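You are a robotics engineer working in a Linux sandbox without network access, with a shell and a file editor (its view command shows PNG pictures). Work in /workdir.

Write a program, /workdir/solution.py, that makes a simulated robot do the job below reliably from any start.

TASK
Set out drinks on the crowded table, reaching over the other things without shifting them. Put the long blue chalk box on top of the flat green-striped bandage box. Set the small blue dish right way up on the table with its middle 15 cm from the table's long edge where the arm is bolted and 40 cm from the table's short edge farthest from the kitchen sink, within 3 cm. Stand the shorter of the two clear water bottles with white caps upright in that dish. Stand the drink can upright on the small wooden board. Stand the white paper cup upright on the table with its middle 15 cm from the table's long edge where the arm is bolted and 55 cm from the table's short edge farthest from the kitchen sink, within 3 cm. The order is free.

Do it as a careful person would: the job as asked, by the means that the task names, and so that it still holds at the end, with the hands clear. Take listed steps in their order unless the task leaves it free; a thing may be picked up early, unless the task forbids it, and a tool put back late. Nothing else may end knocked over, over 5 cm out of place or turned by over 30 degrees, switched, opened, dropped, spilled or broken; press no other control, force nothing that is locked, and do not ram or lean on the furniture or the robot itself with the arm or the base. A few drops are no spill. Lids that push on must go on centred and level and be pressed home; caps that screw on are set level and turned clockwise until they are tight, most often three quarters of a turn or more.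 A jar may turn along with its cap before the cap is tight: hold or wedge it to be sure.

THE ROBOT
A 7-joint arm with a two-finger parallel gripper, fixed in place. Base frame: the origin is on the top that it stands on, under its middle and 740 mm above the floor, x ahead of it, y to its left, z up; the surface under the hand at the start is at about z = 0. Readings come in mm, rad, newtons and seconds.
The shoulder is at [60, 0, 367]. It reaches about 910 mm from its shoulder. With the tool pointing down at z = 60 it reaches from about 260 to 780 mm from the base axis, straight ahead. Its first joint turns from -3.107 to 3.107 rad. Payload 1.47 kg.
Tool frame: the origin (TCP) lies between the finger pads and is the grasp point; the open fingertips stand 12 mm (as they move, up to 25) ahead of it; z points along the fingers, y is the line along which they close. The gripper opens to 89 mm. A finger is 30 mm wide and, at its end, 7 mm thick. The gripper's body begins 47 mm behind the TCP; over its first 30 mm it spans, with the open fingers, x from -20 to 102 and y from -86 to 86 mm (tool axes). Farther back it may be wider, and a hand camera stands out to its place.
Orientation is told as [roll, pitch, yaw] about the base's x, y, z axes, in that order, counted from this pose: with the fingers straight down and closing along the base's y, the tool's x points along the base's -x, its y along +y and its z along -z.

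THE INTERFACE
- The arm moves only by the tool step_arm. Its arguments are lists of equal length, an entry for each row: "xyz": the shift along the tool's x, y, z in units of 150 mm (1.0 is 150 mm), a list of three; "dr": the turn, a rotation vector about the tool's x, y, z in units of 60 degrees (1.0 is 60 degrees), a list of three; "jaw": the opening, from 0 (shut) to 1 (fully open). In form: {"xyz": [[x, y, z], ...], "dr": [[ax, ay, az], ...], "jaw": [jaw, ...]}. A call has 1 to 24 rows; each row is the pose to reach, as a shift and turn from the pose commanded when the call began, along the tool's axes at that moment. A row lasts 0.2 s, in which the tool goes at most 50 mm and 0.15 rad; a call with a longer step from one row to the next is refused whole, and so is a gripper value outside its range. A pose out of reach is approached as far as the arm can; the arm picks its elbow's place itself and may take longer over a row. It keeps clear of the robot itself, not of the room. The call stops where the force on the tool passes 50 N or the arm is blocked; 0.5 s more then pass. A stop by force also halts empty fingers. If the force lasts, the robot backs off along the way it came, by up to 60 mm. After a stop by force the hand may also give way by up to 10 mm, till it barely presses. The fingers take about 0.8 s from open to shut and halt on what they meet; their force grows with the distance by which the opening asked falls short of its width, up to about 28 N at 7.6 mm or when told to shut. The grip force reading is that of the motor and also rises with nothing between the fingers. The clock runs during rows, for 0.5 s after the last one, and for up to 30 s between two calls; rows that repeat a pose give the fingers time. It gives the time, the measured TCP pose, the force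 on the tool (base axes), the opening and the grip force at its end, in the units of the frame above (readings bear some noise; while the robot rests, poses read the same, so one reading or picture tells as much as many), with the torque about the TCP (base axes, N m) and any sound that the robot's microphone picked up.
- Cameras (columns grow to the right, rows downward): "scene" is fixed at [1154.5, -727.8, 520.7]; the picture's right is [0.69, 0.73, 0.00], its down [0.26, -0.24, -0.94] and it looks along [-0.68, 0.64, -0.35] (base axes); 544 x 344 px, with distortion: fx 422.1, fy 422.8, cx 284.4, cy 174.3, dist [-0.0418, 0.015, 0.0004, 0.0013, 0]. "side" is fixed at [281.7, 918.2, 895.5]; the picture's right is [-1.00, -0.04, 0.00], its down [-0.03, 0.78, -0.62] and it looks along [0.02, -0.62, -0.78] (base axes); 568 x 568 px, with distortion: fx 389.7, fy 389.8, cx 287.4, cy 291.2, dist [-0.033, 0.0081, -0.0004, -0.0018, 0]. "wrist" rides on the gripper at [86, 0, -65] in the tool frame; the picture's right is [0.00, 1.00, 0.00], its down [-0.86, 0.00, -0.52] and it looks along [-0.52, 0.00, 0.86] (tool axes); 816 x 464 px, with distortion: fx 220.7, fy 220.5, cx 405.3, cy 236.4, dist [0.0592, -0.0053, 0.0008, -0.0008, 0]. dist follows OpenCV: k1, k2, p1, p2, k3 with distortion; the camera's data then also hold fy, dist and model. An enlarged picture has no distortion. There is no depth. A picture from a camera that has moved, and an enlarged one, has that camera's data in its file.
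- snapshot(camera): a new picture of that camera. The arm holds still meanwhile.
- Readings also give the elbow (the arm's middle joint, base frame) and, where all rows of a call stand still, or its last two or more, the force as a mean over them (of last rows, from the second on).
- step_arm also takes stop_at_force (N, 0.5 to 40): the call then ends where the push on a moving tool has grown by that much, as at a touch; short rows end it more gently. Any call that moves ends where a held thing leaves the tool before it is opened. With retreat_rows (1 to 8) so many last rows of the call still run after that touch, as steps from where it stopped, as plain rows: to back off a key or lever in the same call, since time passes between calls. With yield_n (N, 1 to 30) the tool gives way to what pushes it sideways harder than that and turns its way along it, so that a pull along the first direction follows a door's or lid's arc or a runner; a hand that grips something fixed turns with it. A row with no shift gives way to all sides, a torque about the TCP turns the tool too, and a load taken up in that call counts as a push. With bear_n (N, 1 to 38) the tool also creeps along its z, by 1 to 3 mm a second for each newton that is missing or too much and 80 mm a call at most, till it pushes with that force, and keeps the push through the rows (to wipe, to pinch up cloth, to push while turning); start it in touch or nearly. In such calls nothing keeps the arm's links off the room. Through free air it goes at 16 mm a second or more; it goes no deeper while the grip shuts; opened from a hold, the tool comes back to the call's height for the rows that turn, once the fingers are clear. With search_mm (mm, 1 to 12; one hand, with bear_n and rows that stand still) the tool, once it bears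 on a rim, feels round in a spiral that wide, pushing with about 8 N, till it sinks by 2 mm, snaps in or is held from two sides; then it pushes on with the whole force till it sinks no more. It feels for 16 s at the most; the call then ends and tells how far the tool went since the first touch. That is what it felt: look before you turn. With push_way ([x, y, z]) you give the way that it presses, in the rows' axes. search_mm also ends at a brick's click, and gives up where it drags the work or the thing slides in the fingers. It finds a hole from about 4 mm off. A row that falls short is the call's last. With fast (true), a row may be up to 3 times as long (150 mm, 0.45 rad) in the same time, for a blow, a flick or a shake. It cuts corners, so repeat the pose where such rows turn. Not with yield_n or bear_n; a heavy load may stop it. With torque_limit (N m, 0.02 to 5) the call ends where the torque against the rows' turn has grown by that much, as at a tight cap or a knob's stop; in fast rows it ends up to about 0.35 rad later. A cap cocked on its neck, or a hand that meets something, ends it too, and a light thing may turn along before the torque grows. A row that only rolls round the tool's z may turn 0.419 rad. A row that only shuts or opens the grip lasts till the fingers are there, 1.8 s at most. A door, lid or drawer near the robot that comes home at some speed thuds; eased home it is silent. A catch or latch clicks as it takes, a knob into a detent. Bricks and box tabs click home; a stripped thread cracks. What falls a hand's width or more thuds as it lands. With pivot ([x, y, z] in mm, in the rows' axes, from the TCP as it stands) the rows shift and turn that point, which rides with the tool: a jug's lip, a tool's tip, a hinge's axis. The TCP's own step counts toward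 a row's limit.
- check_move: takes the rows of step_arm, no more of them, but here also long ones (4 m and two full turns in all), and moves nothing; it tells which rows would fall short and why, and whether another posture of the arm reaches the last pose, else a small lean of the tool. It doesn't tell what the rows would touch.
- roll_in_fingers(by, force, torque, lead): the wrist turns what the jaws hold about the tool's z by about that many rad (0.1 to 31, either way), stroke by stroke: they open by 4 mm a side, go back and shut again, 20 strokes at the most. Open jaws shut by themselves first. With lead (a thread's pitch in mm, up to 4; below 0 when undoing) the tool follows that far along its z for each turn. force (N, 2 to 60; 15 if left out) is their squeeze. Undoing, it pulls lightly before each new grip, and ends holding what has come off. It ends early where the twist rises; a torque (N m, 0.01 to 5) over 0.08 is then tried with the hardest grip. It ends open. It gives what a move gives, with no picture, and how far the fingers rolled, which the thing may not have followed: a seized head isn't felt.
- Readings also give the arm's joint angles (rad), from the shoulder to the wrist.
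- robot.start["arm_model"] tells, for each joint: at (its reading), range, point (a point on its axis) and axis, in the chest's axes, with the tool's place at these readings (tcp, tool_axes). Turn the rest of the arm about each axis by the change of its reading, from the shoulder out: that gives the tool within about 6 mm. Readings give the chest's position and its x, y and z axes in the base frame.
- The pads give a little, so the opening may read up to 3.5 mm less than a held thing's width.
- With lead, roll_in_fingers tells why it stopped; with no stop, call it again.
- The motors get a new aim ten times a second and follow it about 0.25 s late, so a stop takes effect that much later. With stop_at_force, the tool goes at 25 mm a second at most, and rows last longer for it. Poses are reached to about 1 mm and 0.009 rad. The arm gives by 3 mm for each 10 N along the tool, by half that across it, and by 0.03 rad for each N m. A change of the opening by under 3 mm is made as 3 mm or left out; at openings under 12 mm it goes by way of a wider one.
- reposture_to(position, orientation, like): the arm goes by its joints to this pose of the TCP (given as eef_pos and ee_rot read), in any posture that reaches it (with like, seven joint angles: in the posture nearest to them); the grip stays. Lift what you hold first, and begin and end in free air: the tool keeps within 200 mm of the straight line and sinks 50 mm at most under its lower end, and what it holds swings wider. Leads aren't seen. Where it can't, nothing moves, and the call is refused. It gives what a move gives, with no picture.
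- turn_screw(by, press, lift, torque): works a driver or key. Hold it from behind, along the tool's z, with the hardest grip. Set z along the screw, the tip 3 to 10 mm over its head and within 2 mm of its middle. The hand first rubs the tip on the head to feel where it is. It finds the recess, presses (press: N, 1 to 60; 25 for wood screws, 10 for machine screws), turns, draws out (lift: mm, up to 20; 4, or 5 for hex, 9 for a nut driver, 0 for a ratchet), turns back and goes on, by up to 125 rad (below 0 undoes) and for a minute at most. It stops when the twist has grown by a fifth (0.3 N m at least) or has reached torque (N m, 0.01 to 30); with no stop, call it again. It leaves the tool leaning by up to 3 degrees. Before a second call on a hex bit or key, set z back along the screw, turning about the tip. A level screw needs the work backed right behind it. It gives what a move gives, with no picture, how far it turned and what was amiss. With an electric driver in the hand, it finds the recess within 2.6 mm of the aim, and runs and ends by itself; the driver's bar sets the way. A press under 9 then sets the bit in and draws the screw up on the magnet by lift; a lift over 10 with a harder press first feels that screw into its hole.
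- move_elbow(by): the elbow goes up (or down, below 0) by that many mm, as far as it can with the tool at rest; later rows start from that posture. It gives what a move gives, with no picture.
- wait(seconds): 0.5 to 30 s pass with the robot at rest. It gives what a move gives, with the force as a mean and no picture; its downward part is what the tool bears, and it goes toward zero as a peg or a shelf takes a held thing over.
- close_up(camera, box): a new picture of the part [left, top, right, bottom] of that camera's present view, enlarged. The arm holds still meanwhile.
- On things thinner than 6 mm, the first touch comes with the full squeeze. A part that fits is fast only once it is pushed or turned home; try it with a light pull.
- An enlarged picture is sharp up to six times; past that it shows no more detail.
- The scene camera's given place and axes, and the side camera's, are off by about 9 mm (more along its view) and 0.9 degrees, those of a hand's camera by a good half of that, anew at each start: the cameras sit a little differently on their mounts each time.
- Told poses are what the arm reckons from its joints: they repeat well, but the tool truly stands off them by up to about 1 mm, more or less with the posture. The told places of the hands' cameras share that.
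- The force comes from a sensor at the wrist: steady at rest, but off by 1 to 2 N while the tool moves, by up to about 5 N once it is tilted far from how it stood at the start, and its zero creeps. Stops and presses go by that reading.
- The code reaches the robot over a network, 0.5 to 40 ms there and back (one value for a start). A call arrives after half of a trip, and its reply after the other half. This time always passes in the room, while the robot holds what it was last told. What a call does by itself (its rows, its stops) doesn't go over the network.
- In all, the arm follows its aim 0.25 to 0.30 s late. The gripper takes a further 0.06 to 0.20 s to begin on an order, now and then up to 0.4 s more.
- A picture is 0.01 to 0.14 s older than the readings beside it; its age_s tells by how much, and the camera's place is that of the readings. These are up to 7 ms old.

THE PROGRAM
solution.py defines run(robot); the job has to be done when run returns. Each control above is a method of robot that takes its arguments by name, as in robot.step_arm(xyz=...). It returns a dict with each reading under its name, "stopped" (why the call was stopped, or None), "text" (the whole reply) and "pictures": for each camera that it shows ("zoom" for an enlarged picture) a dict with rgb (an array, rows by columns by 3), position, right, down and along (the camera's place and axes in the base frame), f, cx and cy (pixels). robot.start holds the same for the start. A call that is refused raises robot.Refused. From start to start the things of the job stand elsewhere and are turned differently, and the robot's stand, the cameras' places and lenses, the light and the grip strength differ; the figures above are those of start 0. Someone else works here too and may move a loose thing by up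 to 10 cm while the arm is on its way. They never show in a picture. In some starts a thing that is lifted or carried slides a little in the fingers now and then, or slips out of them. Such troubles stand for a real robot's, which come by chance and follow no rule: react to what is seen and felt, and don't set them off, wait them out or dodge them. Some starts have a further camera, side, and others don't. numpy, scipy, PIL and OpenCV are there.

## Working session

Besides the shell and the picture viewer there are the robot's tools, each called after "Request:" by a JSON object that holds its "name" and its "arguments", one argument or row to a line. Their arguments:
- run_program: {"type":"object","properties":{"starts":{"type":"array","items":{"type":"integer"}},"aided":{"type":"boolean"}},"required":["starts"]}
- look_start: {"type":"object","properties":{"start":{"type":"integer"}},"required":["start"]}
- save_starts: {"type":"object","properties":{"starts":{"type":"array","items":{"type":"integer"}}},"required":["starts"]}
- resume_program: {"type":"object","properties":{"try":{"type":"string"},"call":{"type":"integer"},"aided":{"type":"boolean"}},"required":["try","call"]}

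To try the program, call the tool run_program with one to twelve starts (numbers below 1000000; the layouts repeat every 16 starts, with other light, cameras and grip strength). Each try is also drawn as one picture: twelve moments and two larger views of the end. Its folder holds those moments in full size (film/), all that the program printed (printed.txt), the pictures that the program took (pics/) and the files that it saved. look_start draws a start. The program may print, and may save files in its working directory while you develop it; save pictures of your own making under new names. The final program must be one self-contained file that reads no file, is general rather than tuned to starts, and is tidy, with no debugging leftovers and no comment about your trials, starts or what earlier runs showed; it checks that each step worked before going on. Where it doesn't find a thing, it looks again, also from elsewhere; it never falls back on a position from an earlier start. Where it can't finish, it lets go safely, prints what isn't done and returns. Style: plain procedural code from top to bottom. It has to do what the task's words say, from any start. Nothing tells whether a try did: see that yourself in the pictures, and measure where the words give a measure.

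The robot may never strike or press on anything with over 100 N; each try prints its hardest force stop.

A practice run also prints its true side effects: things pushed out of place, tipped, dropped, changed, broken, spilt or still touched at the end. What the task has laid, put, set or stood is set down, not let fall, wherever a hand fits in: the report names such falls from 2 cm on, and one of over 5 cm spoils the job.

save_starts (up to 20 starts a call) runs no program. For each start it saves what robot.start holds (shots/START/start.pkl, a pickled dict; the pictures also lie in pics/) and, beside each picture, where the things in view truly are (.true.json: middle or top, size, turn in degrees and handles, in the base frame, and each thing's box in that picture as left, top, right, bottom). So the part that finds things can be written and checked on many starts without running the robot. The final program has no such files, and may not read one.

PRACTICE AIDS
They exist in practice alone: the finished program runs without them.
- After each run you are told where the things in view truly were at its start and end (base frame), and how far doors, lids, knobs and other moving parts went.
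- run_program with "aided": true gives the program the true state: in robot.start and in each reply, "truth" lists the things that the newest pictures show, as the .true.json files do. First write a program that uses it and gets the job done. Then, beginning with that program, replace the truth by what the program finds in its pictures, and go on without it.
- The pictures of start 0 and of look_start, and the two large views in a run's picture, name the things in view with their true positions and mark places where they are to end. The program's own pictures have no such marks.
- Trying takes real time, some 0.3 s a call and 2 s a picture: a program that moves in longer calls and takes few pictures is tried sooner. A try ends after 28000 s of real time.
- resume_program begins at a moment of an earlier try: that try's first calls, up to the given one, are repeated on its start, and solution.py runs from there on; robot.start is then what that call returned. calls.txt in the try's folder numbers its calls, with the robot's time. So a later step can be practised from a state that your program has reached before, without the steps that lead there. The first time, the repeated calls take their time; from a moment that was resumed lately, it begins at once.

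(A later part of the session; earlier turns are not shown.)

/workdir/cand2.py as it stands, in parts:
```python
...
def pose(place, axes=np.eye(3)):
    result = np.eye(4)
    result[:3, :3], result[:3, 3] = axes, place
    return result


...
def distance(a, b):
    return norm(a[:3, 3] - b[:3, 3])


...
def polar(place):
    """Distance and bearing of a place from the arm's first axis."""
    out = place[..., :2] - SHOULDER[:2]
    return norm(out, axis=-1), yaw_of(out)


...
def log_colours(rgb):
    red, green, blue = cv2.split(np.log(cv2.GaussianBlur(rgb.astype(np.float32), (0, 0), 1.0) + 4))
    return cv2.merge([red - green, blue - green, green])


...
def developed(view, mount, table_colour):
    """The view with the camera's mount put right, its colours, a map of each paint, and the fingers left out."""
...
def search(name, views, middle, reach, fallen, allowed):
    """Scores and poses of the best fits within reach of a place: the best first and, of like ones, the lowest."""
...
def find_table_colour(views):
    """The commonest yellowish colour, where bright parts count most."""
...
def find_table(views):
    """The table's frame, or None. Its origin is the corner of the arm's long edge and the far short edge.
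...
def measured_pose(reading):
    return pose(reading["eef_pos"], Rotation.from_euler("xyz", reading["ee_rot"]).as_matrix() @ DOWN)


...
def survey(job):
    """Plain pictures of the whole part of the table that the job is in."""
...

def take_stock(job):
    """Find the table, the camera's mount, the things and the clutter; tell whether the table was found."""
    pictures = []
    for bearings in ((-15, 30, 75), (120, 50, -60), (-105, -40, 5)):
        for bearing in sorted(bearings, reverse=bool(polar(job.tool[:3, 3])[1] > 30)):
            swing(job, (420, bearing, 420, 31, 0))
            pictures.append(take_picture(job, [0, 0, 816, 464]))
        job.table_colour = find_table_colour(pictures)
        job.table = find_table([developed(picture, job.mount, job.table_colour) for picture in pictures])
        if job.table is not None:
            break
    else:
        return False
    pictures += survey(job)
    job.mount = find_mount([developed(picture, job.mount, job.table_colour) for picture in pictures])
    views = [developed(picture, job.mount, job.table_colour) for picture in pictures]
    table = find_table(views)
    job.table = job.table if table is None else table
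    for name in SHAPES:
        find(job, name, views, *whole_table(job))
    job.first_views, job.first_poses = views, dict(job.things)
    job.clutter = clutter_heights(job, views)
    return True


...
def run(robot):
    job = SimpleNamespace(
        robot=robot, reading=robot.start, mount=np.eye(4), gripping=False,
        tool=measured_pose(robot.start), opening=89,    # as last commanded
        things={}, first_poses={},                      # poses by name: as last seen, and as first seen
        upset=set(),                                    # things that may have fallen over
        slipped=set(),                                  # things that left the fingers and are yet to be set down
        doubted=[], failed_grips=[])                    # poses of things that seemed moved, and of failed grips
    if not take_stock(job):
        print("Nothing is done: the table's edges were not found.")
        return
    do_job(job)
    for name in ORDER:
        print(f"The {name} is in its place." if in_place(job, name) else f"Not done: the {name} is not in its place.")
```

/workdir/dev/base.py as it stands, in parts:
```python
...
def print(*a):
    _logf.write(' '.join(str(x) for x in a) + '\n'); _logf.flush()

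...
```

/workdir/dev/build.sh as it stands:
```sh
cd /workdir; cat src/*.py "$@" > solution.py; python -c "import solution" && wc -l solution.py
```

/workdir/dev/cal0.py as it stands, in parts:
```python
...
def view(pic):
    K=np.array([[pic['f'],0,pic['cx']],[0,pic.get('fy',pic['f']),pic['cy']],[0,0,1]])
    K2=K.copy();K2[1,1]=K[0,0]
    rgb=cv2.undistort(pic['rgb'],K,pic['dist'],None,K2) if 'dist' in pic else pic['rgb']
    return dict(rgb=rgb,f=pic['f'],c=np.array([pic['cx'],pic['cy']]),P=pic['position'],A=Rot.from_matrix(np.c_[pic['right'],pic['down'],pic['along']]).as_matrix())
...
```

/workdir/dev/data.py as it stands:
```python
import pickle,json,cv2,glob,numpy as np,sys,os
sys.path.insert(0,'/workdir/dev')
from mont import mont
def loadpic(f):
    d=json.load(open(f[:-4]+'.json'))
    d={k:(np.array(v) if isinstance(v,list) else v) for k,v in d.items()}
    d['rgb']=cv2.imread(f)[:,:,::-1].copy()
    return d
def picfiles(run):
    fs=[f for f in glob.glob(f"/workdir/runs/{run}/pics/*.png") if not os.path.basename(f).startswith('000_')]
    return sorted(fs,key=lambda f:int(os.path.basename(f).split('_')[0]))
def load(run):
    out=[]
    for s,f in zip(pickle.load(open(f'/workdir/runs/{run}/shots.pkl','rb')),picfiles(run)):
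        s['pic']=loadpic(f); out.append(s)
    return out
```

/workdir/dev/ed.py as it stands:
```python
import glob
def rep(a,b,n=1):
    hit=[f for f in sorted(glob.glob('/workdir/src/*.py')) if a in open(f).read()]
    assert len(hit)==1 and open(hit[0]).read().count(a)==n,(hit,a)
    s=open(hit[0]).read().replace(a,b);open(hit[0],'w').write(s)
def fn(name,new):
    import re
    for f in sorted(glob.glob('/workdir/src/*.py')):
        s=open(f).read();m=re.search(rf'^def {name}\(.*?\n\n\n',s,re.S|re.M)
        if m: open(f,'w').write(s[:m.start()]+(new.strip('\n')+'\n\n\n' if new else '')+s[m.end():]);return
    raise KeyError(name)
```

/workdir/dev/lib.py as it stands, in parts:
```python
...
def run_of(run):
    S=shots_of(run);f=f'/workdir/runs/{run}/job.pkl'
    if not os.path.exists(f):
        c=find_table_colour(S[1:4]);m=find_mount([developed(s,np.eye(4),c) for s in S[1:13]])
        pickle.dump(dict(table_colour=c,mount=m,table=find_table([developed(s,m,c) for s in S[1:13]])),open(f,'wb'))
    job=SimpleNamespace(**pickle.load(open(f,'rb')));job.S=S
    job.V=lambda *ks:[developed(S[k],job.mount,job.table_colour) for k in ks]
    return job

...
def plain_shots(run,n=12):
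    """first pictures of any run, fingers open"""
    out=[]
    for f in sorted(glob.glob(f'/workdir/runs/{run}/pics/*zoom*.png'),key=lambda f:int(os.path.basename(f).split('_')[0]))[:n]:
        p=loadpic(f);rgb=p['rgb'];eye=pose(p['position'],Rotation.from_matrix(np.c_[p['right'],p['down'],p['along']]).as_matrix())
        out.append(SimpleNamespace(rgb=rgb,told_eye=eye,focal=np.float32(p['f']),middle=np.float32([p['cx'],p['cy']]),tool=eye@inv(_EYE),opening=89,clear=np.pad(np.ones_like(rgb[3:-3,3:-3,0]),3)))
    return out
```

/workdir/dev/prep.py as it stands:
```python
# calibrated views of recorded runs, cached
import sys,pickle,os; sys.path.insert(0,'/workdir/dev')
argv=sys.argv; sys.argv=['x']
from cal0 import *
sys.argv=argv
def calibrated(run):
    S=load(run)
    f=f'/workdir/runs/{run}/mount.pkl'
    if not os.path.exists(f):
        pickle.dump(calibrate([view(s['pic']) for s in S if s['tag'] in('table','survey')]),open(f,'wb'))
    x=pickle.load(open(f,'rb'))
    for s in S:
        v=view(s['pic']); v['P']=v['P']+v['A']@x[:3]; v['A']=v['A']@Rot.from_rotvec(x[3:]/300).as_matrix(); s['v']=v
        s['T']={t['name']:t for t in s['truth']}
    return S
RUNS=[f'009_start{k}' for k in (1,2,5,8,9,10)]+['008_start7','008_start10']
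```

View /workdir/tmp/a.png

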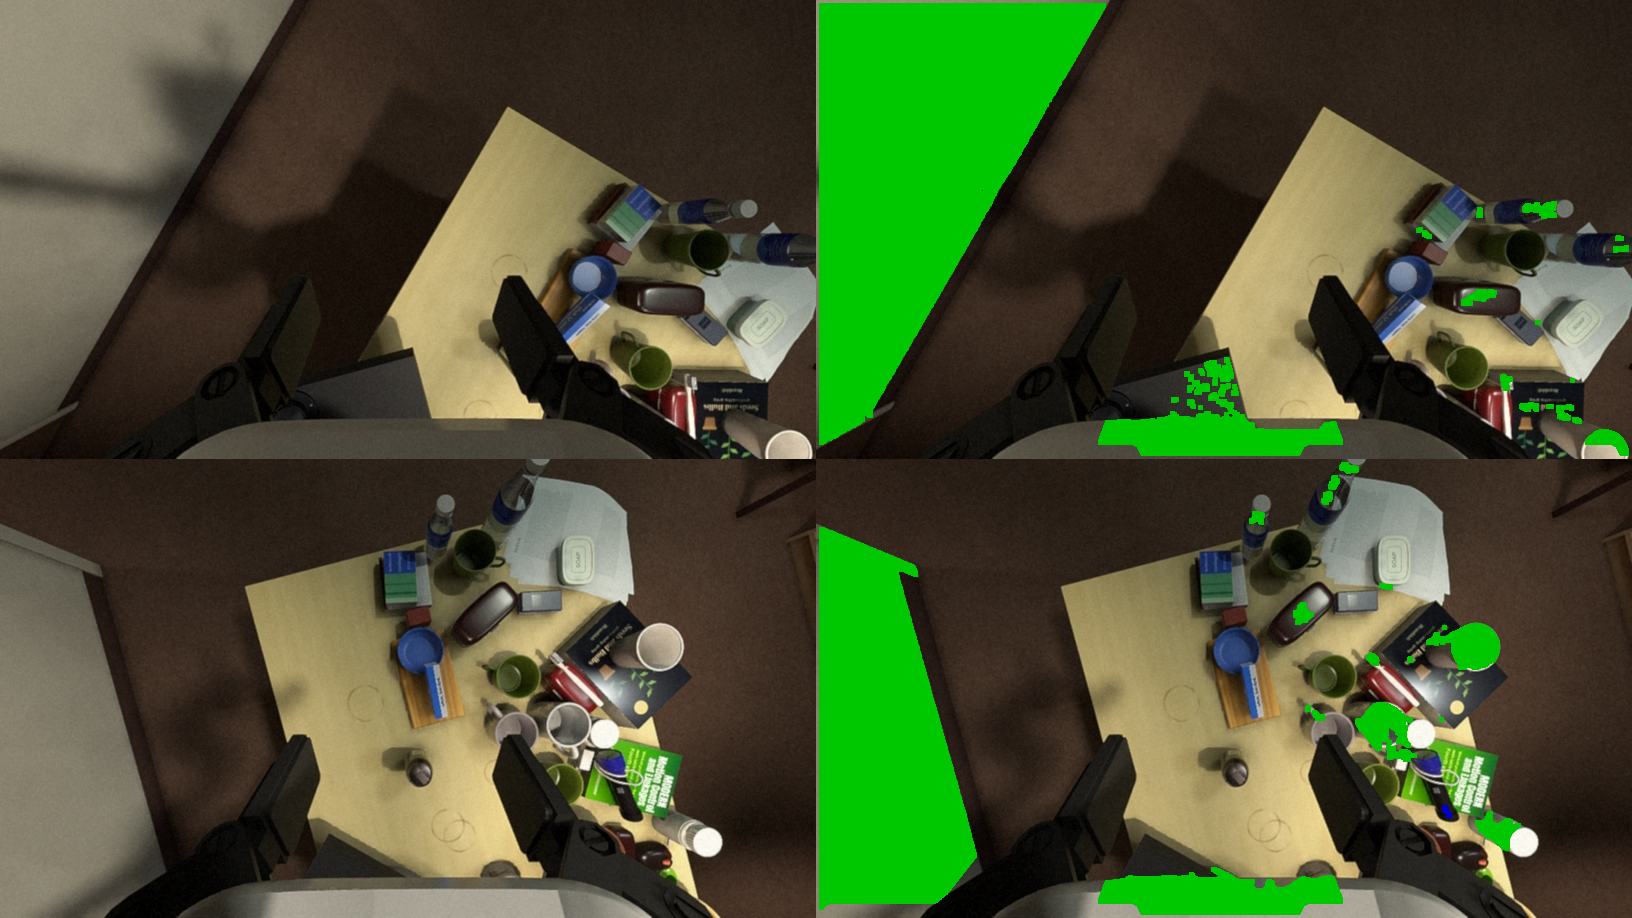

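```bash
cd /workdir; cat > tmp/e.py <<'E'
exec(open('dev/ed.py').read())
fn('find_table_colour','''
def common_colours(views):
    """The commonest colours in turn, where bright parts count most."""
    colours = np.vstack([log_colours(view.rgb)[::3, ::3].reshape(-1, 3) for view in views])
    colours = colours[colours[:, 2] < np.log(235)]
    colours = colours[colours[:, 2] > np.percentile(colours[:, 2], 90) - 0.7]
    for _ in range(4):
        counts, reds, blues = np.histogram2d(colours[:, 0], colours[:, 1], 120, [(-0.6, 0.6), (-0.9, 0.3)],
                                             weights=np.exp(2 * colours[:, 2]))
        red, blue = np.unravel_index(ndimage.gaussian_filter(counts, 2).argmax(), counts.shape)
        off = norm(colours[:, :2] - [reds[red], blues[blue]], axis=1)
        yield np.median(colours[off < 0.06], axis=0)
        colours = colours[off > 0.1]
''')
rep('''        job.table_colour = find_table_colour(pictures)
        job.table = find_table([developed(picture, job.mount, job.table_colour) for picture in pictures])
        if job.table is not None:
            break
    else:
        return False
    pictures += survey(job)
''','''        for job.table_colour in common_colours(pictures):
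            job.table = find_table([developed(picture, job.mount, job.table_colour) for picture in pictures])
            if job.table is not None:
                return pictures
    return []


def take_stock(job, overview):
    """Measure the camera's mount, the table, the things and the clutter."""
    pictures = overview + survey(job)
''')
rep('''        for job.table_colour in common_colours(pictures):
            job.table = find_table([developed(picture, job.mount, job.table_colour) for picture in pictures])
            if job.table is not None:
''','''        for colour in common_colours(pictures):
            table = find_table([developed(picture, job.mount, colour) for picture in pictures])
            if table is not None:
                job.table, job.table_colour = table, colour
''')
rep('''def take_stock(job):
    """Find the table, the camera's mount, the things and the clutter; tell whether the table was found."""
''','''def look_for_table(job):
    """Look round from high up till the table's colour and edges are found; give the pictures, or none."""
''')
rep('''    if not take_stock(job):
        print("Nothing is done: the table's edges were not found.")
        return
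''','''    overview = look_for_table(job)
    if not overview:
        print("Nothing is done: the table's edges were not found.")
        return
    take_stock(job, overview)
''')
E
python3 tmp/e.py; sed -i "/_wrap('find_table_colour'/d" dev/harness.py; sed -i "s/^_wrap('find_mount'.*/&\n_wrap('look_for_table',lambda o,job:o and _r(job.table_colour,2))/" dev/harness.py; sh dev/build.sh
cat > tmp/t.py <<'E'
exec(open('dev/lib.py').read())
import re
src=open('cand2.py').read();exec(re.search(r'^def find_table_colour.*?\n\n\n',src,re.S|re.M)[0])
def go(S):
    for k,c in enumerate(common_colours(S)):
        t=find_table([developed(s,np.eye(4),c) for s in S])
        if t is not None: return k,c,t
    return -1,np.zeros(3),np.eye(4)
seen=set()
for d in sorted(glob.glob('runs/0[12]*')):
    run=d.split('/')[1];st=run.split('start')[1]
    if st in seen or run<'013': continue
    S=plain_shots(run,3)
    if len(S)<3 or S[0].focal>260: continue
    seen.add(st)
    k,c,t=go(S);old=find_table_colour(S);out=[]
    for g in ((1.15,1,.82),(.87,1,1.22),(.55,.55,.55),(1.5,1.5,1.5)):
        S2=[SimpleNamespace(**{**vars(s),'rgb':np.clip(s.rgb*np.float32(g),0,255).astype(np.uint8)}) for s in S]
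        k2,c2,t2=go(S2);out.append(f'{k2}/{distance(t,t2):.0f}/{np.abs(c2-c-np.log([g[0]/g[1],g[2]/g[1],1]))[:2].max():.2f}')
    print(st,k,c.round(2),(c-old).round(2),*out,flush=True)
E
timeout 560 python3 tmp/t.py
```

```text
1254 solution.py
103 1 [-0.07 -0.2   5.05] [-0.  0. -0.] 1/1/0.01 1/1/0.01 1/1/0.00 1/0/0.01
110 1 [ 0.04 -0.33  5.2 ] [-0.  0.  0.] 1/0/0.01 1/1/0.01 0/0/0.01 2/11/0.03
112 0 [-0.03 -0.29  4.91] [-0.  0. -0.] 0/12/0.01 0/13/0.01 0/0/0.01 0/13/0.01
115 0 [ 0.13 -0.37  4.98] [-0. -0.  0.] 0/0/0.01 0/0/0.01 0/0/0.01 1/1/0.01
117 0 [ 0.04 -0.34  5.07] [-0.  0.  0.] 0/0/0.01 0/0/0.01 0/0/0.01 1/0/0.01
120 1 [ 0.02 -0.33  5.13] [-0.  0.  0.] 1/0/0.01 1/0/0.01 1/0/0.01 1/3/0.01
121 0 [ 0.03 -0.3   4.91] [ 0. -0. -0.] 0/0/0.01 0/5/0.01 0/0/0.01 0/0/0.01
123 0 [-0.01 -0.3   5.05] [-0.  0.  0.] 0/0/0.01 0/0/0.01 0/0/0.01 1/0/0.01
127 0 [-0.02 -0.28  4.98] [ 0. -0. -0.] 0/2/0.01 0/0/0.01 0/0/0.01 0/0/0.00
129 0 [ 0.07 -0.32  4.81] [-0.  0.  0.] 0/0/0.01 0/0/0.01 0/0/0.01 0/0/0.01
130 0 [ 0.05 -0.36  5.1 ] [-0. -0.  0.] 0/0/0.01 0/0/0.01 0/7/0.01 1/0/0.02
138 1 [ 0.03 -0.27  5.11] [ 0. -0. -0.] 1/1/0.01 1/0/0.01 1/0/0.00 1/1/0.01
200 1 [ 0.06 -0.38  5.04] [-0.  0.  0.] 1/0/0.01 1/0/0.01 1/0/0.01 1/0/0.01
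201 0 [ 0.1  -0.38  5.05] [-0.    0.    0.01] 0/0/0.01 0/0/0.01 0/0/0.01 0/0/0.01
202 1 [ 0.06 -0.33  5.14] [0.   0.   0.01] 1/0/0.01 1/1/0.01 1/0/0.01 1/1/0.02
203 0 [ 0.02 -0.31  4.87] [-0.  0.  0.] 0/0/0.01 0/0/0.01 0/0/0.01 0/0/0.01
208 0 [ 0.08 -0.41  4.96] [-0. -0.  0.] 0/1/0.01 0/0/0.01 0/0/0.01 0/0/0.01
215 1 [ 0.04 -0.33  4.93] [-0.  0.  0.] 1/1/0.01 1/0/0.01 1/1/0.01 1/1/0.01
217 0 [ 0.02 -0.31  5.02] [-0.  0.  0.] 0/0/0.01 0/0/0.01 0/0/0.01 0/0/0.01
204 0 [ 0.03 -0.37  4.95] [-0. -0.  0.] 0/0/0.01 0/18/0.01 0/0/0.01 0/0/0.01
205 0 [ 0.07 -0.39  4.91] [-0.  0.  0.] 0/0/0.01 0/0/0.01 0/0/0.01 0/0/0.01
207 0 [ 0.03 -0.33  4.95] [-0. -0.  0.] 0/0/0.01 0/0/0.01 0/0/0.01 0/0/0.01
212 0 [ 0.04 -0.37  4.88] [-0. -0.  0.] 0/0/0.01 0/0/0.01 0/0/0.01 0/0/0.01
214 0 [ 0.05 -0.35  5.1 ] [-0.  0.  0.] 0/0/0.01 0/1/0.01 0/0/0.01 1/0/0.03
220 0 [ 0.04 -0.35  4.98] [-0.  0.  0.] 0/0/0.01 0/0/0.01 0/0/0.01 0/0/0.01
222 1 [-0.02 -0.28  5.02] [ 0. -0. -0.] 1/2/0.01 1/0/0.01 1/2/0.00 1/2/0.01
225 0 [ 0.09 -0.38  4.91] [-0. -0.  0.] 0/0/0.01 0/0/0.01 0/0/0.01 0/0/0.01
231 1 [ 0.01 -0.27  5.  ] [-0. -0. -0.] 1/1/0.01 1/0/0.01 1/1/0.01 1/0/0.01
233 0 [ 0.09 -0.35  5.07] [-0.    0.    0.01] 0/0/0.01 0/5/0.01 0/0/0.01 1/0/0.01
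237 0 [ 0.03 -0.33  5.  ] [-0.  0.  0.] 0/0/0.01 0/0/0.01 0/0/0.01 1/0/0.01
300 0 [ 0.02 -0.28  5.16] [-0. -0. -0.] 0/0/0.01 0/1/0.01 0/0/0.00 1/0/0.02
301 0 [ 0.03 -0.3   5.08] [ 0.  0. -0.] 0/0/0.01 0/0/0.01 0/1/0.01 1/0/0.01
307 0 [ 0.06 -0.37  5.03] [-0.  0.  0.] 0/0/0.01 0/0/0.01 0/0/0.01 1/0/0.01
308 0 [ 0.08 -0.28  5.03] [ 0.  0. -0.] 0/0/0.01 0/0/0.01 0/0/0.01 1/0/0.01
310 0 [ 0.02 -0.3   4.99] [-0. -0.  0.] 0/0/0.01 0/0/0.01 0/0/0.01 1/0/0.01
311 1 [ 0.03 -0.33  4.97] [-0.  0.  0.] 1/0/0.01 0/0/0.01 1/0/0.01 1/0/0.01
313 0 [ 0.01 -0.31  5.06] [-0.  0.  0.] 0/1/0.01 0/0/0.01 0/0/0.01 0/0/0.01
314 1 [ 0.03 -0.33  5.12] [0. 0. 0.] 1/2/0.01 1/0/0.01 1/0/0.00 1/0/0.01
320 0 [ 0.04 -0.3   5.03] [ 0. -0. -0.] 0/0/0.01 0/0/0.01 0/0/0.01 1/0/0.01
321 0 [ 0.07 -0.36  5.07] [-0.  0.  0.] 0/0/0.01 0/1/0.01 0/0/0.01 1/10/0.01
322 0 [ 0.09 -0.36  4.96] [-0. -0.  0.] 0/0/0.01 0/0/0.01 0/0/0.01 0/0/0.01
323 0 [ 0.09 -0.39  5.02] [ 0.05 -0.23  0.2 ] 0/0/0.01 0/0/0.01 0/0/0.01 1/11/0.02
325 0 [ 0.07 -0.37  4.92] [-0.  0.  0.] 0/0/0.01 0/0/0.01 0/0/0.01 0/0/0.01
327 0 [-0.04 -0.3   4.95] [ 0.  0. -0.] 0/0/0.01 0/0/0.01 0/0/0.01 0/0/0.01
329 0 [ 0.12 -0.39  5.  ] [-0.    0.    0.01] 0/0/0.01 0/0/0.01 0/0/0.01 0/0/0.01
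334 1 [ 0.05 -0.34  4.92] [-0.  0.  0.] 1/0/0.01 1/9/0.01 1/9/0.01 1/0/0.01
```

Request:
{"name": "save_starts", "arguments": {
  "starts": [1000,1001,1002,1003,1004,1005,1006,1007,1008,1009,1010,1011,1012,1013,1014,1015,1016,1017,1018,1019]
}}

```text
shots/1000: start.pkl, pics/000_scene.true.json, pics/000_wrist.true.json, pics/000_side.true.json
shots/1001: start.pkl, pics/000_scene.true.json, pics/000_wrist.true.json, pics/000_side.true.json
shots/1002: start.pkl, pics/000_scene.true.json, pics/000_wrist.true.json, pics/000_side.true.json
shots/1003: start.pkl, pics/000_scene.true.json, pics/000_wrist.true.json, pics/000_side.true.json
shots/1004: start.pkl, pics/000_scene.true.json, pics/000_wrist.true.json, pics/000_side.true.json
shots/1005: start.pkl, pics/000_scene.true.json, pics/000_wrist.true.json, pics/000_side.true.json
shots/1006: start.pkl, pics/000_scene.true.json, pics/000_wrist.true.json, pics/000_side.true.json
shots/1007: start.pkl, pics/000_scene.true.json, pics/000_wrist.true.json, pics/000_side.true.json
shots/1008: start.pkl, pics/000_scene.true.json, pics/000_wrist.true.json, pics/000_side.true.json
shots/1009: start.pkl, pics/000_scene.true.json, pics/000_wrist.true.json, pics/000_side.true.json
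shots/1010: start.pkl, pics/000_scene.true.json, pics/000_wrist.true.json, pics/000_side.true.json
shots/1011: start.pkl, pics/000_scene.true.json, pics/000_wrist.true.json, pics/000_side.true.json
shots/1012: start.pkl, pics/000_scene.true.json, pics/000_wrist.true.json, pics/000_side.true.json
shots/1013: start.pkl, pics/000_scene.true.json, pics/000_wrist.true.json, pics/000_side.true.json
shots/1014: start.pkl, pics/000_scene.true.json, pics/000_wrist.true.json, pics/000_side.true.json
shots/1015: start.pkl, pics/000_scene.true.json, pics/000_wrist.true.json, pics/000_side.true.json
shots/1016: start.pkl, pics/000_scene.true.json, pics/000_wrist.true.json, pics/000_side.true.json
shots/1017: start.pkl, pics/000_scene.true.json, pics/000_wrist.true.json, pics/000_side.true.json
shots/1018: start.pkl, pics/000_scene.true.json, pics/000_wrist.true.json, pics/000_side.true.json
shots/1019: start.pkl, pics/000_scene.true.json, pics/000_wrist.true.json, pics/000_side.true.json
```

Request:
{"name": "save_starts", "arguments": {
  "starts": [1020,1021,1022,1023,1024,1025,1026,1027,1028,1029,1030,1031,1032,1033,1034,1035,1036,1037,1038,1039]
}}

```text
shots/1020: start.pkl, pics/000_scene.true.json, pics/000_wrist.true.json, pics/000_side.true.json
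shots/1021: start.pkl, pics/000_scene.true.json, pics/000_wrist.true.json, pics/000_side.true.json
shots/1022: start.pkl, pics/000_scene.true.json, pics/000_wrist.true.json, pics/000_side.true.json
shots/1023: start.pkl, pics/000_scene.true.json, pics/000_wrist.true.json, pics/000_side.true.json
shots/1024: start.pkl, pics/000_scene.true.json, pics/000_wrist.true.json, pics/000_side.true.json
shots/1025: start.pkl, pics/000_scene.true.json, pics/000_wrist.true.json, pics/000_side.true.json
shots/1026: start.pkl, pics/000_scene.true.json, pics/000_wrist.true.json, pics/000_side.true.json
shots/1027: start.pkl, pics/000_scene.true.json, pics/000_wrist.true.json, pics/000_side.true.json
shots/1028: start.pkl, pics/000_scene.true.json, pics/000_wrist.true.json, pics/000_side.true.json
shots/1029: start.pkl, pics/000_scene.true.json, pics/000_wrist.true.json, pics/000_side.true.json
shots/1030: start.pkl, pics/000_scene.true.json, pics/000_wrist.true.json, pics/000_side.true.json
shots/1031: start.pkl, pics/000_scene.true.json, pics/000_wrist.true.json, pics/000_side.true.json
shots/1032: start.pkl, pics/000_scene.true.json, pics/000_wrist.true.json, pics/000_side.true.json
shots/1033: start.pkl, pics/000_scene.true.json, pics/000_wrist.true.json, pics/000_side.true.json
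shots/1034: start.pkl, pics/000_scene.true.json, pics/000_wrist.true.json, pics/000_side.true.json
shots/1035: start.pkl, pics/000_scene.true.json, pics/000_wrist.true.json, pics/000_side.true.json
shots/1036: start.pkl, pics/000_scene.true.json, pics/000_wrist.true.json, pics/000_side.true.json
shots/1037: start.pkl, pics/000_scene.true.json, pics/000_wrist.true.json, pics/000_side.true.json
shots/1038: start.pkl, pics/000_scene.true.json, pics/000_wrist.true.json, pics/000_side.true.json
shots/1039: start.pkl, pics/000_scene.true.json, pics/000_wrist.true.json, pics/000_side.true.json
```

Request:
{"name": "save_starts", "arguments": {
  "starts": [1040,1041,1042,1043,1044,1045,1046,1047,1048,1049,1050,1051,1052,1053,1054,1055,1056,1057,1058,1059]
}}

```text
shots/1040: start.pkl, pics/000_scene.true.json, pics/000_wrist.true.json, pics/000_side.true.json
shots/1041: start.pkl, pics/000_scene.true.json, pics/000_wrist.true.json, pics/000_side.true.json
shots/1042: start.pkl, pics/000_scene.true.json, pics/000_wrist.true.json, pics/000_side.true.json
shots/1043: start.pkl, pics/000_scene.true.json, pics/000_wrist.true.json, pics/000_side.true.json
shots/1044: start.pkl, pics/000_scene.true.json, pics/000_wrist.true.json, pics/000_side.true.json
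shots/1045: start.pkl, pics/000_scene.true.json, pics/000_wrist.true.json, pics/000_side.true.json
shots/1046: start.pkl, pics/000_scene.true.json, pics/000_wrist.true.json, pics/000_side.true.json
shots/1047: start.pkl, pics/000_scene.true.json, pics/000_wrist.true.json, pics/000_side.true.json
shots/1048: start.pkl, pics/000_scene.true.json, pics/000_wrist.true.json, pics/000_side.true.json
shots/1049: start.pkl, pics/000_scene.true.json, pics/000_wrist.true.json, pics/000_side.true.json
shots/1050: start.pkl, pics/000_scene.true.json, pics/000_wrist.true.json, pics/000_side.true.json
shots/1051: start.pkl, pics/000_scene.true.json, pics/000_wrist.true.json, pics/000_side.true.json
shots/1052: start.pkl, pics/000_scene.true.json, pics/000_wrist.true.json, pics/000_side.true.json
shots/1053: start.pkl, pics/000_scene.true.json, pics/000_wrist.true.json, pics/000_side.true.json
shots/1054: start.pkl, pics/000_scene.true.json, pics/000_wrist.true.json, pics/000_side.true.json
shots/1055: start.pkl, pics/000_scene.true.json, pics/000_wrist.true.json, pics/000_side.true.json
shots/1056: start.pkl, pics/000_scene.true.json, pics/000_wrist.true.json, pics/000_side.true.json
shots/1057: start.pkl, pics/000_scene.true.json, pics/000_wrist.true.json, pics/000_side.true.json
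shots/1058: start.pkl, pics/000_scene.true.json, pics/000_wrist.true.json, pics/000_side.true.json
shots/1059: start.pkl, pics/000_scene.true.json, pics/000_wrist.true.json, pics/000_side.true.json
```

Request:
{"name": "save_starts", "arguments": {
  "starts": [1060,1061,1062,1063,1064,1065,1066,1067,1068,1069,1070,1071,1072,1073,1074,1075,1076,1077,1078,1079]
}}

```text
shots/1060: start.pkl, pics/000_scene.true.json, pics/000_wrist.true.json, pics/000_side.true.json
shots/1061: start.pkl, pics/000_scene.true.json, pics/000_wrist.true.json, pics/000_side.true.json
shots/1062: start.pkl, pics/000_scene.true.json, pics/000_wrist.true.json, pics/000_side.true.json
shots/1063: start.pkl, pics/000_scene.true.json, pics/000_wrist.true.json, pics/000_side.true.json
shots/1064: start.pkl, pics/000_scene.true.json, pics/000_wrist.true.json, pics/000_side.true.json
shots/1065: start.pkl, pics/000_scene.true.json, pics/000_wrist.true.json, pics/000_side.true.json
shots/1066: start.pkl, pics/000_scene.true.json, pics/000_wrist.true.json, pics/000_side.true.json
shots/1067: start.pkl, pics/000_scene.true.json, pics/000_wrist.true.json, pics/000_side.true.json
shots/1068: start.pkl, pics/000_scene.true.json, pics/000_wrist.true.json, pics/000_side.true.json
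shots/1069: start.pkl, pics/000_scene.true.json, pics/000_wrist.true.json, pics/000_side.true.json
shots/1070: start.pkl, pics/000_scene.true.json, pics/000_wrist.true.json, pics/000_side.true.json
shots/1071: start.pkl, pics/000_scene.true.json, pics/000_wrist.true.json, pics/000_side.true.json
shots/1072: start.pkl, pics/000_scene.true.json, pics/000_wrist.true.json, pics/000_side.true.json
shots/1073: start.pkl, pics/000_scene.true.json, pics/000_wrist.true.json, pics/000_side.true.json
shots/1074: start.pkl, pics/000_scene.true.json, pics/000_wrist.true.json, pics/000_side.true.json
shots/1075: start.pkl, pics/000_scene.true.json, pics/000_wrist.true.json, pics/000_side.true.json
shots/1076: start.pkl, pics/000_scene.true.json, pics/000_wrist.true.json, pics/000_side.true.json
shots/1077: start.pkl, pics/000_scene.true.json, pics/000_wrist.true.json, pics/000_side.true.json
shots/1078: start.pkl, pics/000_scene.true.json, pics/000_wrist.true.json, pics/000_side.true.json
shots/1079: start.pkl, pics/000_scene.true.json, pics/000_wrist.true.json, pics/000_side.true.json
```

Request:
{"name": "save_starts", "arguments": {
  "starts": [1080,1081,1082,1083,1084,1085,1086,1087,1088,1089,1090,1091,1092,1093,1094,1095,1096,1097,1098,1099]
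}}

```text
shots/1080: start.pkl, pics/000_scene.true.json, pics/000_wrist.true.json, pics/000_side.true.json
shots/1081: start.pkl, pics/000_scene.true.json, pics/000_wrist.true.json, pics/000_side.true.json
shots/1082: start.pkl, pics/000_scene.true.json, pics/000_wrist.true.json, pics/000_side.true.json
shots/1083: start.pkl, pics/000_scene.true.json, pics/000_wrist.true.json, pics/000_side.true.json
shots/1084: start.pkl, pics/000_scene.true.json, pics/000_wrist.true.json, pics/000_side.true.json
shots/1085: start.pkl, pics/000_scene.true.json, pics/000_wrist.true.json, pics/000_side.true.json
shots/1086: start.pkl, pics/000_scene.true.json, pics/000_wrist.true.json, pics/000_side.true.json
shots/1087: start.pkl, pics/000_scene.true.json, pics/000_wrist.true.json, pics/000_side.true.json
shots/1088: start.pkl, pics/000_scene.true.json, pics/000_wrist.true.json, pics/000_side.true.json
shots/1089: start.pkl, pics/000_scene.true.json, pics/000_wrist.true.json, pics/000_side.true.json
shots/1090: start.pkl, pics/000_scene.true.json, pics/000_wrist.true.json, pics/000_side.true.json
shots/1091: start.pkl, pics/000_scene.true.json, pics/000_wrist.true.json, pics/000_side.true.json
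shots/1092: start.pkl, pics/000_scene.true.json, pics/000_wrist.true.json, pics/000_side.true.json
shots/1093: start.pkl, pics/000_scene.true.json, pics/000_wrist.true.json, pics/000_side.true.json
shots/1094: start.pkl, pics/000_scene.true.json, pics/000_wrist.true.json, pics/000_side.true.json
shots/1095: start.pkl, pics/000_scene.true.json, pics/000_wrist.true.json, pics/000_side.true.json
shots/1096: start.pkl, pics/000_scene.true.json, pics/000_wrist.true.json, pics/000_side.true.json
shots/1097: start.pkl, pics/000_scene.true.json, pics/000_wrist.true.json, pics/000_side.true.json
shots/1098: start.pkl, pics/000_scene.true.json, pics/000_wrist.true.json, pics/000_side.true.json
shots/1099: start.pkl, pics/000_scene.true.json, pics/000_wrist.true.json, pics/000_side.true.json
```

Request:
{"name": "save_starts", "arguments": {
  "starts": [1100,1101,1102,1103,1104,1105,1106,1107,1108,1109,1110,1111,1112,1113,1114,1115,1116,1117,1118,1119]
}}

```text
shots/1100: start.pkl, pics/000_scene.true.json, pics/000_wrist.true.json, pics/000_side.true.json
shots/1101: start.pkl, pics/000_scene.true.json, pics/000_wrist.true.json, pics/000_side.true.json
shots/1102: start.pkl, pics/000_scene.true.json, pics/000_wrist.true.json, pics/000_side.true.json
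shots/1103: start.pkl, pics/000_scene.true.json, pics/000_wrist.true.json, pics/000_side.true.json
shots/1104: start.pkl, pics/000_scene.true.json, pics/000_wrist.true.json, pics/000_side.true.json
shots/1105: start.pkl, pics/000_scene.true.json, pics/000_wrist.true.json, pics/000_side.true.json
shots/1106: start.pkl, pics/000_scene.true.json, pics/000_wrist.true.json, pics/000_side.true.json
shots/1107: start.pkl, pics/000_scene.true.json, pics/000_wrist.true.json, pics/000_side.true.json
shots/1108: start.pkl, pics/000_scene.true.json, pics/000_wrist.true.json, pics/000_side.true.json
shots/1109: start.pkl, pics/000_scene.true.json, pics/000_wrist.true.json, pics/000_side.true.json
shots/1110: start.pkl, pics/000_scene.true.json, pics/000_wrist.true.json, pics/000_side.true.json
shots/1111: start.pkl, pics/000_scene.true.json, pics/000_wrist.true.json, pics/000_side.true.json
shots/1112: start.pkl, pics/000_scene.true.json, pics/000_wrist.true.json, pics/000_side.true.json
shots/1113: start.pkl, pics/000_scene.true.json, pics/000_wrist.true.json, pics/000_side.true.json
shots/1114: start.pkl, pics/000_scene.true.json, pics/000_wrist.true.json, pics/000_side.true.json
shots/1115: start.pkl, pics/000_scene.true.json, pics/000_wrist.true.json, pics/000_side.true.json
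shots/1116: start.pkl, pics/000_scene.true.json, pics/000_wrist.true.json, pics/000_side.true.json
shots/1117: start.pkl, pics/000_scene.true.json, pics/000_wrist.true.json, pics/000_side.true.json
shots/1118: start.pkl, pics/000_scene.true.json, pics/000_wrist.true.json, pics/000_side.true.json
shots/1119: start.pkl, pics/000_scene.true.json, pics/000_wrist.true.json, pics/000_side.true.json
```

Request:
{"name": "save_starts", "arguments": {
  "starts": [1120,1121,1122,1123,1124,1125,1126,1127,1128,1129,1130,1131,1132,1133,1134,1135,1136,1137,1138,1139]
}}

```text
shots/1120: start.pkl, pics/000_scene.true.json, pics/000_wrist.true.json, pics/000_side.true.json
shots/1121: start.pkl, pics/000_scene.true.json, pics/000_wrist.true.json, pics/000_side.true.json
shots/1122: start.pkl, pics/000_scene.true.json, pics/000_wrist.true.json, pics/000_side.true.json
shots/1123: start.pkl, pics/000_scene.true.json, pics/000_wrist.true.json, pics/000_side.true.json
shots/1124: start.pkl, pics/000_scene.true.json, pics/000_wrist.true.json, pics/000_side.true.json
shots/1125: start.pkl, pics/000_scene.true.json, pics/000_wrist.true.json, pics/000_side.true.json
shots/1126: start.pkl, pics/000_scene.true.json, pics/000_wrist.true.json, pics/000_side.true.json
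shots/1127: start.pkl, pics/000_scene.true.json, pics/000_wrist.true.json, pics/000_side.true.json
shots/1128: start.pkl, pics/000_scene.true.json, pics/000_wrist.true.json, pics/000_side.true.json
shots/1129: start.pkl, pics/000_scene.true.json, pics/000_wrist.true.json, pics/000_side.true.json
shots/1130: start.pkl, pics/000_scene.true.json, pics/000_wrist.true.json, pics/000_side.true.json
shots/1131: start.pkl, pics/000_scene.true.json, pics/000_wrist.true.json, pics/000_side.true.json
shots/1132: start.pkl, pics/000_scene.true.json, pics/000_wrist.true.json, pics/000_side.true.json
shots/1133: start.pkl, pics/000_scene.true.json, pics/000_wrist.true.json, pics/000_side.true.json
shots/1134: start.pkl, pics/000_scene.true.json, pics/000_wrist.true.json, pics/000_side.true.json
shots/1135: start.pkl, pics/000_scene.true.json, pics/000_wrist.true.json, pics/000_side.true.json
shots/1136: start.pkl, pics/000_scene.true.json, pics/000_wrist.true.json, pics/000_side.true.json
shots/1137: start.pkl, pics/000_scene.true.json, pics/000_wrist.true.json, pics/000_side.true.json
shots/1138: start.pkl, pics/000_scene.true.json, pics/000_wrist.true.json, pics/000_side.true.json
shots/1139: start.pkl, pics/000_scene.true.json, pics/000_wrist.true.json, pics/000_side.true.json
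```

Request:
{"name": "save_starts", "arguments": {
  "starts": [1140,1141,1142,1143,1144,1145,1146,1147,1148,1149,1150,1151,1152,1153,1154,1155,1156,1157,1158,1159]
}}

```text
shots/1140: start.pkl, pics/000_scene.true.json, pics/000_wrist.true.json, pics/000_side.true.json
shots/1141: start.pkl, pics/000_scene.true.json, pics/000_wrist.true.json, pics/000_side.true.json
shots/1142: start.pkl, pics/000_scene.true.json, pics/000_wrist.true.json, pics/000_side.true.json
shots/1143: start.pkl, pics/000_scene.true.json, pics/000_wrist.true.json, pics/000_side.true.json
shots/1144: start.pkl, pics/000_scene.true.json, pics/000_wrist.true.json, pics/000_side.true.json
shots/1145: start.pkl, pics/000_scene.true.json, pics/000_wrist.true.json, pics/000_side.true.json
shots/1146: start.pkl, pics/000_scene.true.json, pics/000_wrist.true.json, pics/000_side.true.json
shots/1147: start.pkl, pics/000_scene.true.json, pics/000_wrist.true.json, pics/000_side.true.json
shots/1148: start.pkl, pics/000_scene.true.json, pics/000_wrist.true.json, pics/000_side.true.json
shots/1149: start.pkl, pics/000_scene.true.json, pics/000_wrist.true.json, pics/000_side.true.json
shots/1150: start.pkl, pics/000_scene.true.json, pics/000_wrist.true.json, pics/000_side.true.json
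shots/1151: start.pkl, pics/000_scene.true.json, pics/000_wrist.true.json, pics/000_side.true.json
shots/1152: start.pkl, pics/000_scene.true.json, pics/000_wrist.true.json, pics/000_side.true.json
shots/1153: start.pkl, pics/000_scene.true.json, pics/000_wrist.true.json, pics/000_side.true.json
shots/1154: start.pkl, pics/000_scene.true.json, pics/000_wrist.true.json, pics/000_side.true.json
shots/1155: start.pkl, pics/000_scene.true.json, pics/000_wrist.true.json, pics/000_side.true.json
shots/1156: start.pkl, pics/000_scene.true.json, pics/000_wrist.true.json, pics/000_side.true.json
shots/1157: start.pkl, pics/000_scene.true.json, pics/000_wrist.true.json, pics/000_side.true.json
shots/1158: start.pkl, pics/000_scene.true.json, pics/000_wrist.true.json, pics/000_side.true.json
shots/1159: start.pkl, pics/000_scene.true.json, pics/000_wrist.true.json, pics/000_side.true.json
```

```bash
cd /workdir; cat > tmp/stats.py <<'E'
exec(open('dev/lib.py').read())
rows=[];ids=[]
for f in sorted(glob.glob('shots/*/start.pkl')):
    s=pickle.load(open(f,'rb'));p=s['pictures']['wrist'];rgb=np.asarray(p['rgb'],np.uint8)
    v=SimpleNamespace(rgb=rgb[:400]);cs=list(common_colours([v]))[:2]
    c=min(cs,key=lambda c:abs(c[1]+.33)+abs(c[0]-.04))
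    g=rgb[...,1].astype(np.float32);b1=cv2.GaussianBlur(g,(0,0),1);b2=cv2.GaussianBlur(g,(0,0),2)
    gr=lambda a:np.hypot(cv2.Sobel(a,-1,1,0),cv2.Sobel(a,-1,0,1))
    g2=gr(b2);flat=(g2<np.percentile(g2,30));edge=g2>np.percentile(g2,97)
    noise=np.std((g-b1)[flat]);sharp=np.sqrt((gr(g)[edge]**2).mean()/(g2[edge]**2).mean())
    tab=norm(log_colours(rgb)[...,:2]-c[:2],axis=2)<.05
    eye=inv(measured_pose(s))@pose(p['position'],np.c_[p['right'],p['down'],p['along']])
    rows.append([*c,noise,sharp,(rgb.min(2)>245).mean(),(rgb.max(2)>250).mean(),np.percentile(g[tab],15),p['f'],s['eef_pos'][2],*polar(np.array(s['eef_pos']))]);ids.append(f.split('/')[1])
rows=np.array(rows);ids=np.array(ids)
for k,n in enumerate('red blue green noise sharp white clip darktab f z radius bearing'.split()):
    o=np.argsort(rows[:,k]);print(n,'med %.2f'%np.median(rows[:,k]),'low',*[f'{ids[i]}:{rows[i,k]:.2f}' for i in o[:4]],'high',*[f'{ids[i]}:{rows[i,k]:.2f}' for i in o[::-1][:4]])
E
python3 tmp/stats.py
```

```text
red med 0.04 low 103:-0.06 112:-0.03 1001:-0.03 127:-0.02 high 1157:0.29 1151:0.13 115:0.13 1089:0.13
blue med -0.33 low 1157:-0.48 1054:-0.42 1151:-0.42 1128:-0.41 high 103:-0.22 1144:-0.23 1044:-0.25 1038:-0.26
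green med 5.05 low 121:4.73 1027:4.74 1042:4.80 1148:4.81 high 110:5.29 117:5.27 8:5.27 1159:5.27
noise med 1.10 low 1016:0.52 1055:0.55 0:0.57 1071:0.59 high 1026:2.07 1070:1.97 1101:1.97 1084:1.95
sharp med 1.82 low 1036:1.56 3:1.56 0:1.57 1016:1.57 high 1073:2.13 1080:2.12 1041:2.10 1060:2.09
white med 0.00 low 0:0.00 1000:0.00 1008:0.00 1018:0.00 high 1140:0.04 10:0.03 1159:0.02 1047:0.02
clip med 0.00 low 0:0.00 1000:0.00 1008:0.00 1023:0.00 high 1037:0.13 1101:0.12 1140:0.12 1066:0.11
darktab med 120.00 low 121:81.00 1042:83.00 1063:85.00 106:87.00 high 117:174.00 110:169.00 133:164.00 113:161.00
f med 220.70 low 0:220.70 1:220.70 10:220.70 100:220.70 high 9:220.70 8:220.70 7:220.70 6:220.70
z med 311.30 low 1047:257.10 1116:257.30 1033:258.70 1070:258.80 high 1053:367.40 119:367.00 1046:366.90 1002:366.90
radius med 405.27 low 118:302.67 1113:315.14 108:322.68 1062:323.58 high 105:518.80 1033:514.50 114:505.69 1014:491.76
bearing med 9.99 low 1082:-76.64 1159:-76.29 1146:-74.11 1047:-73.71 high 1033:108.40 1017:105.88 1145:104.17 1097:100.33
```

```bash
cd /workdir; sh dev/build.sh dev/harness.py; df -h /workdir | tail -1
```

```text
1321 solution.py
/dev/vda        252G  8.4G   73G  11% /
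```

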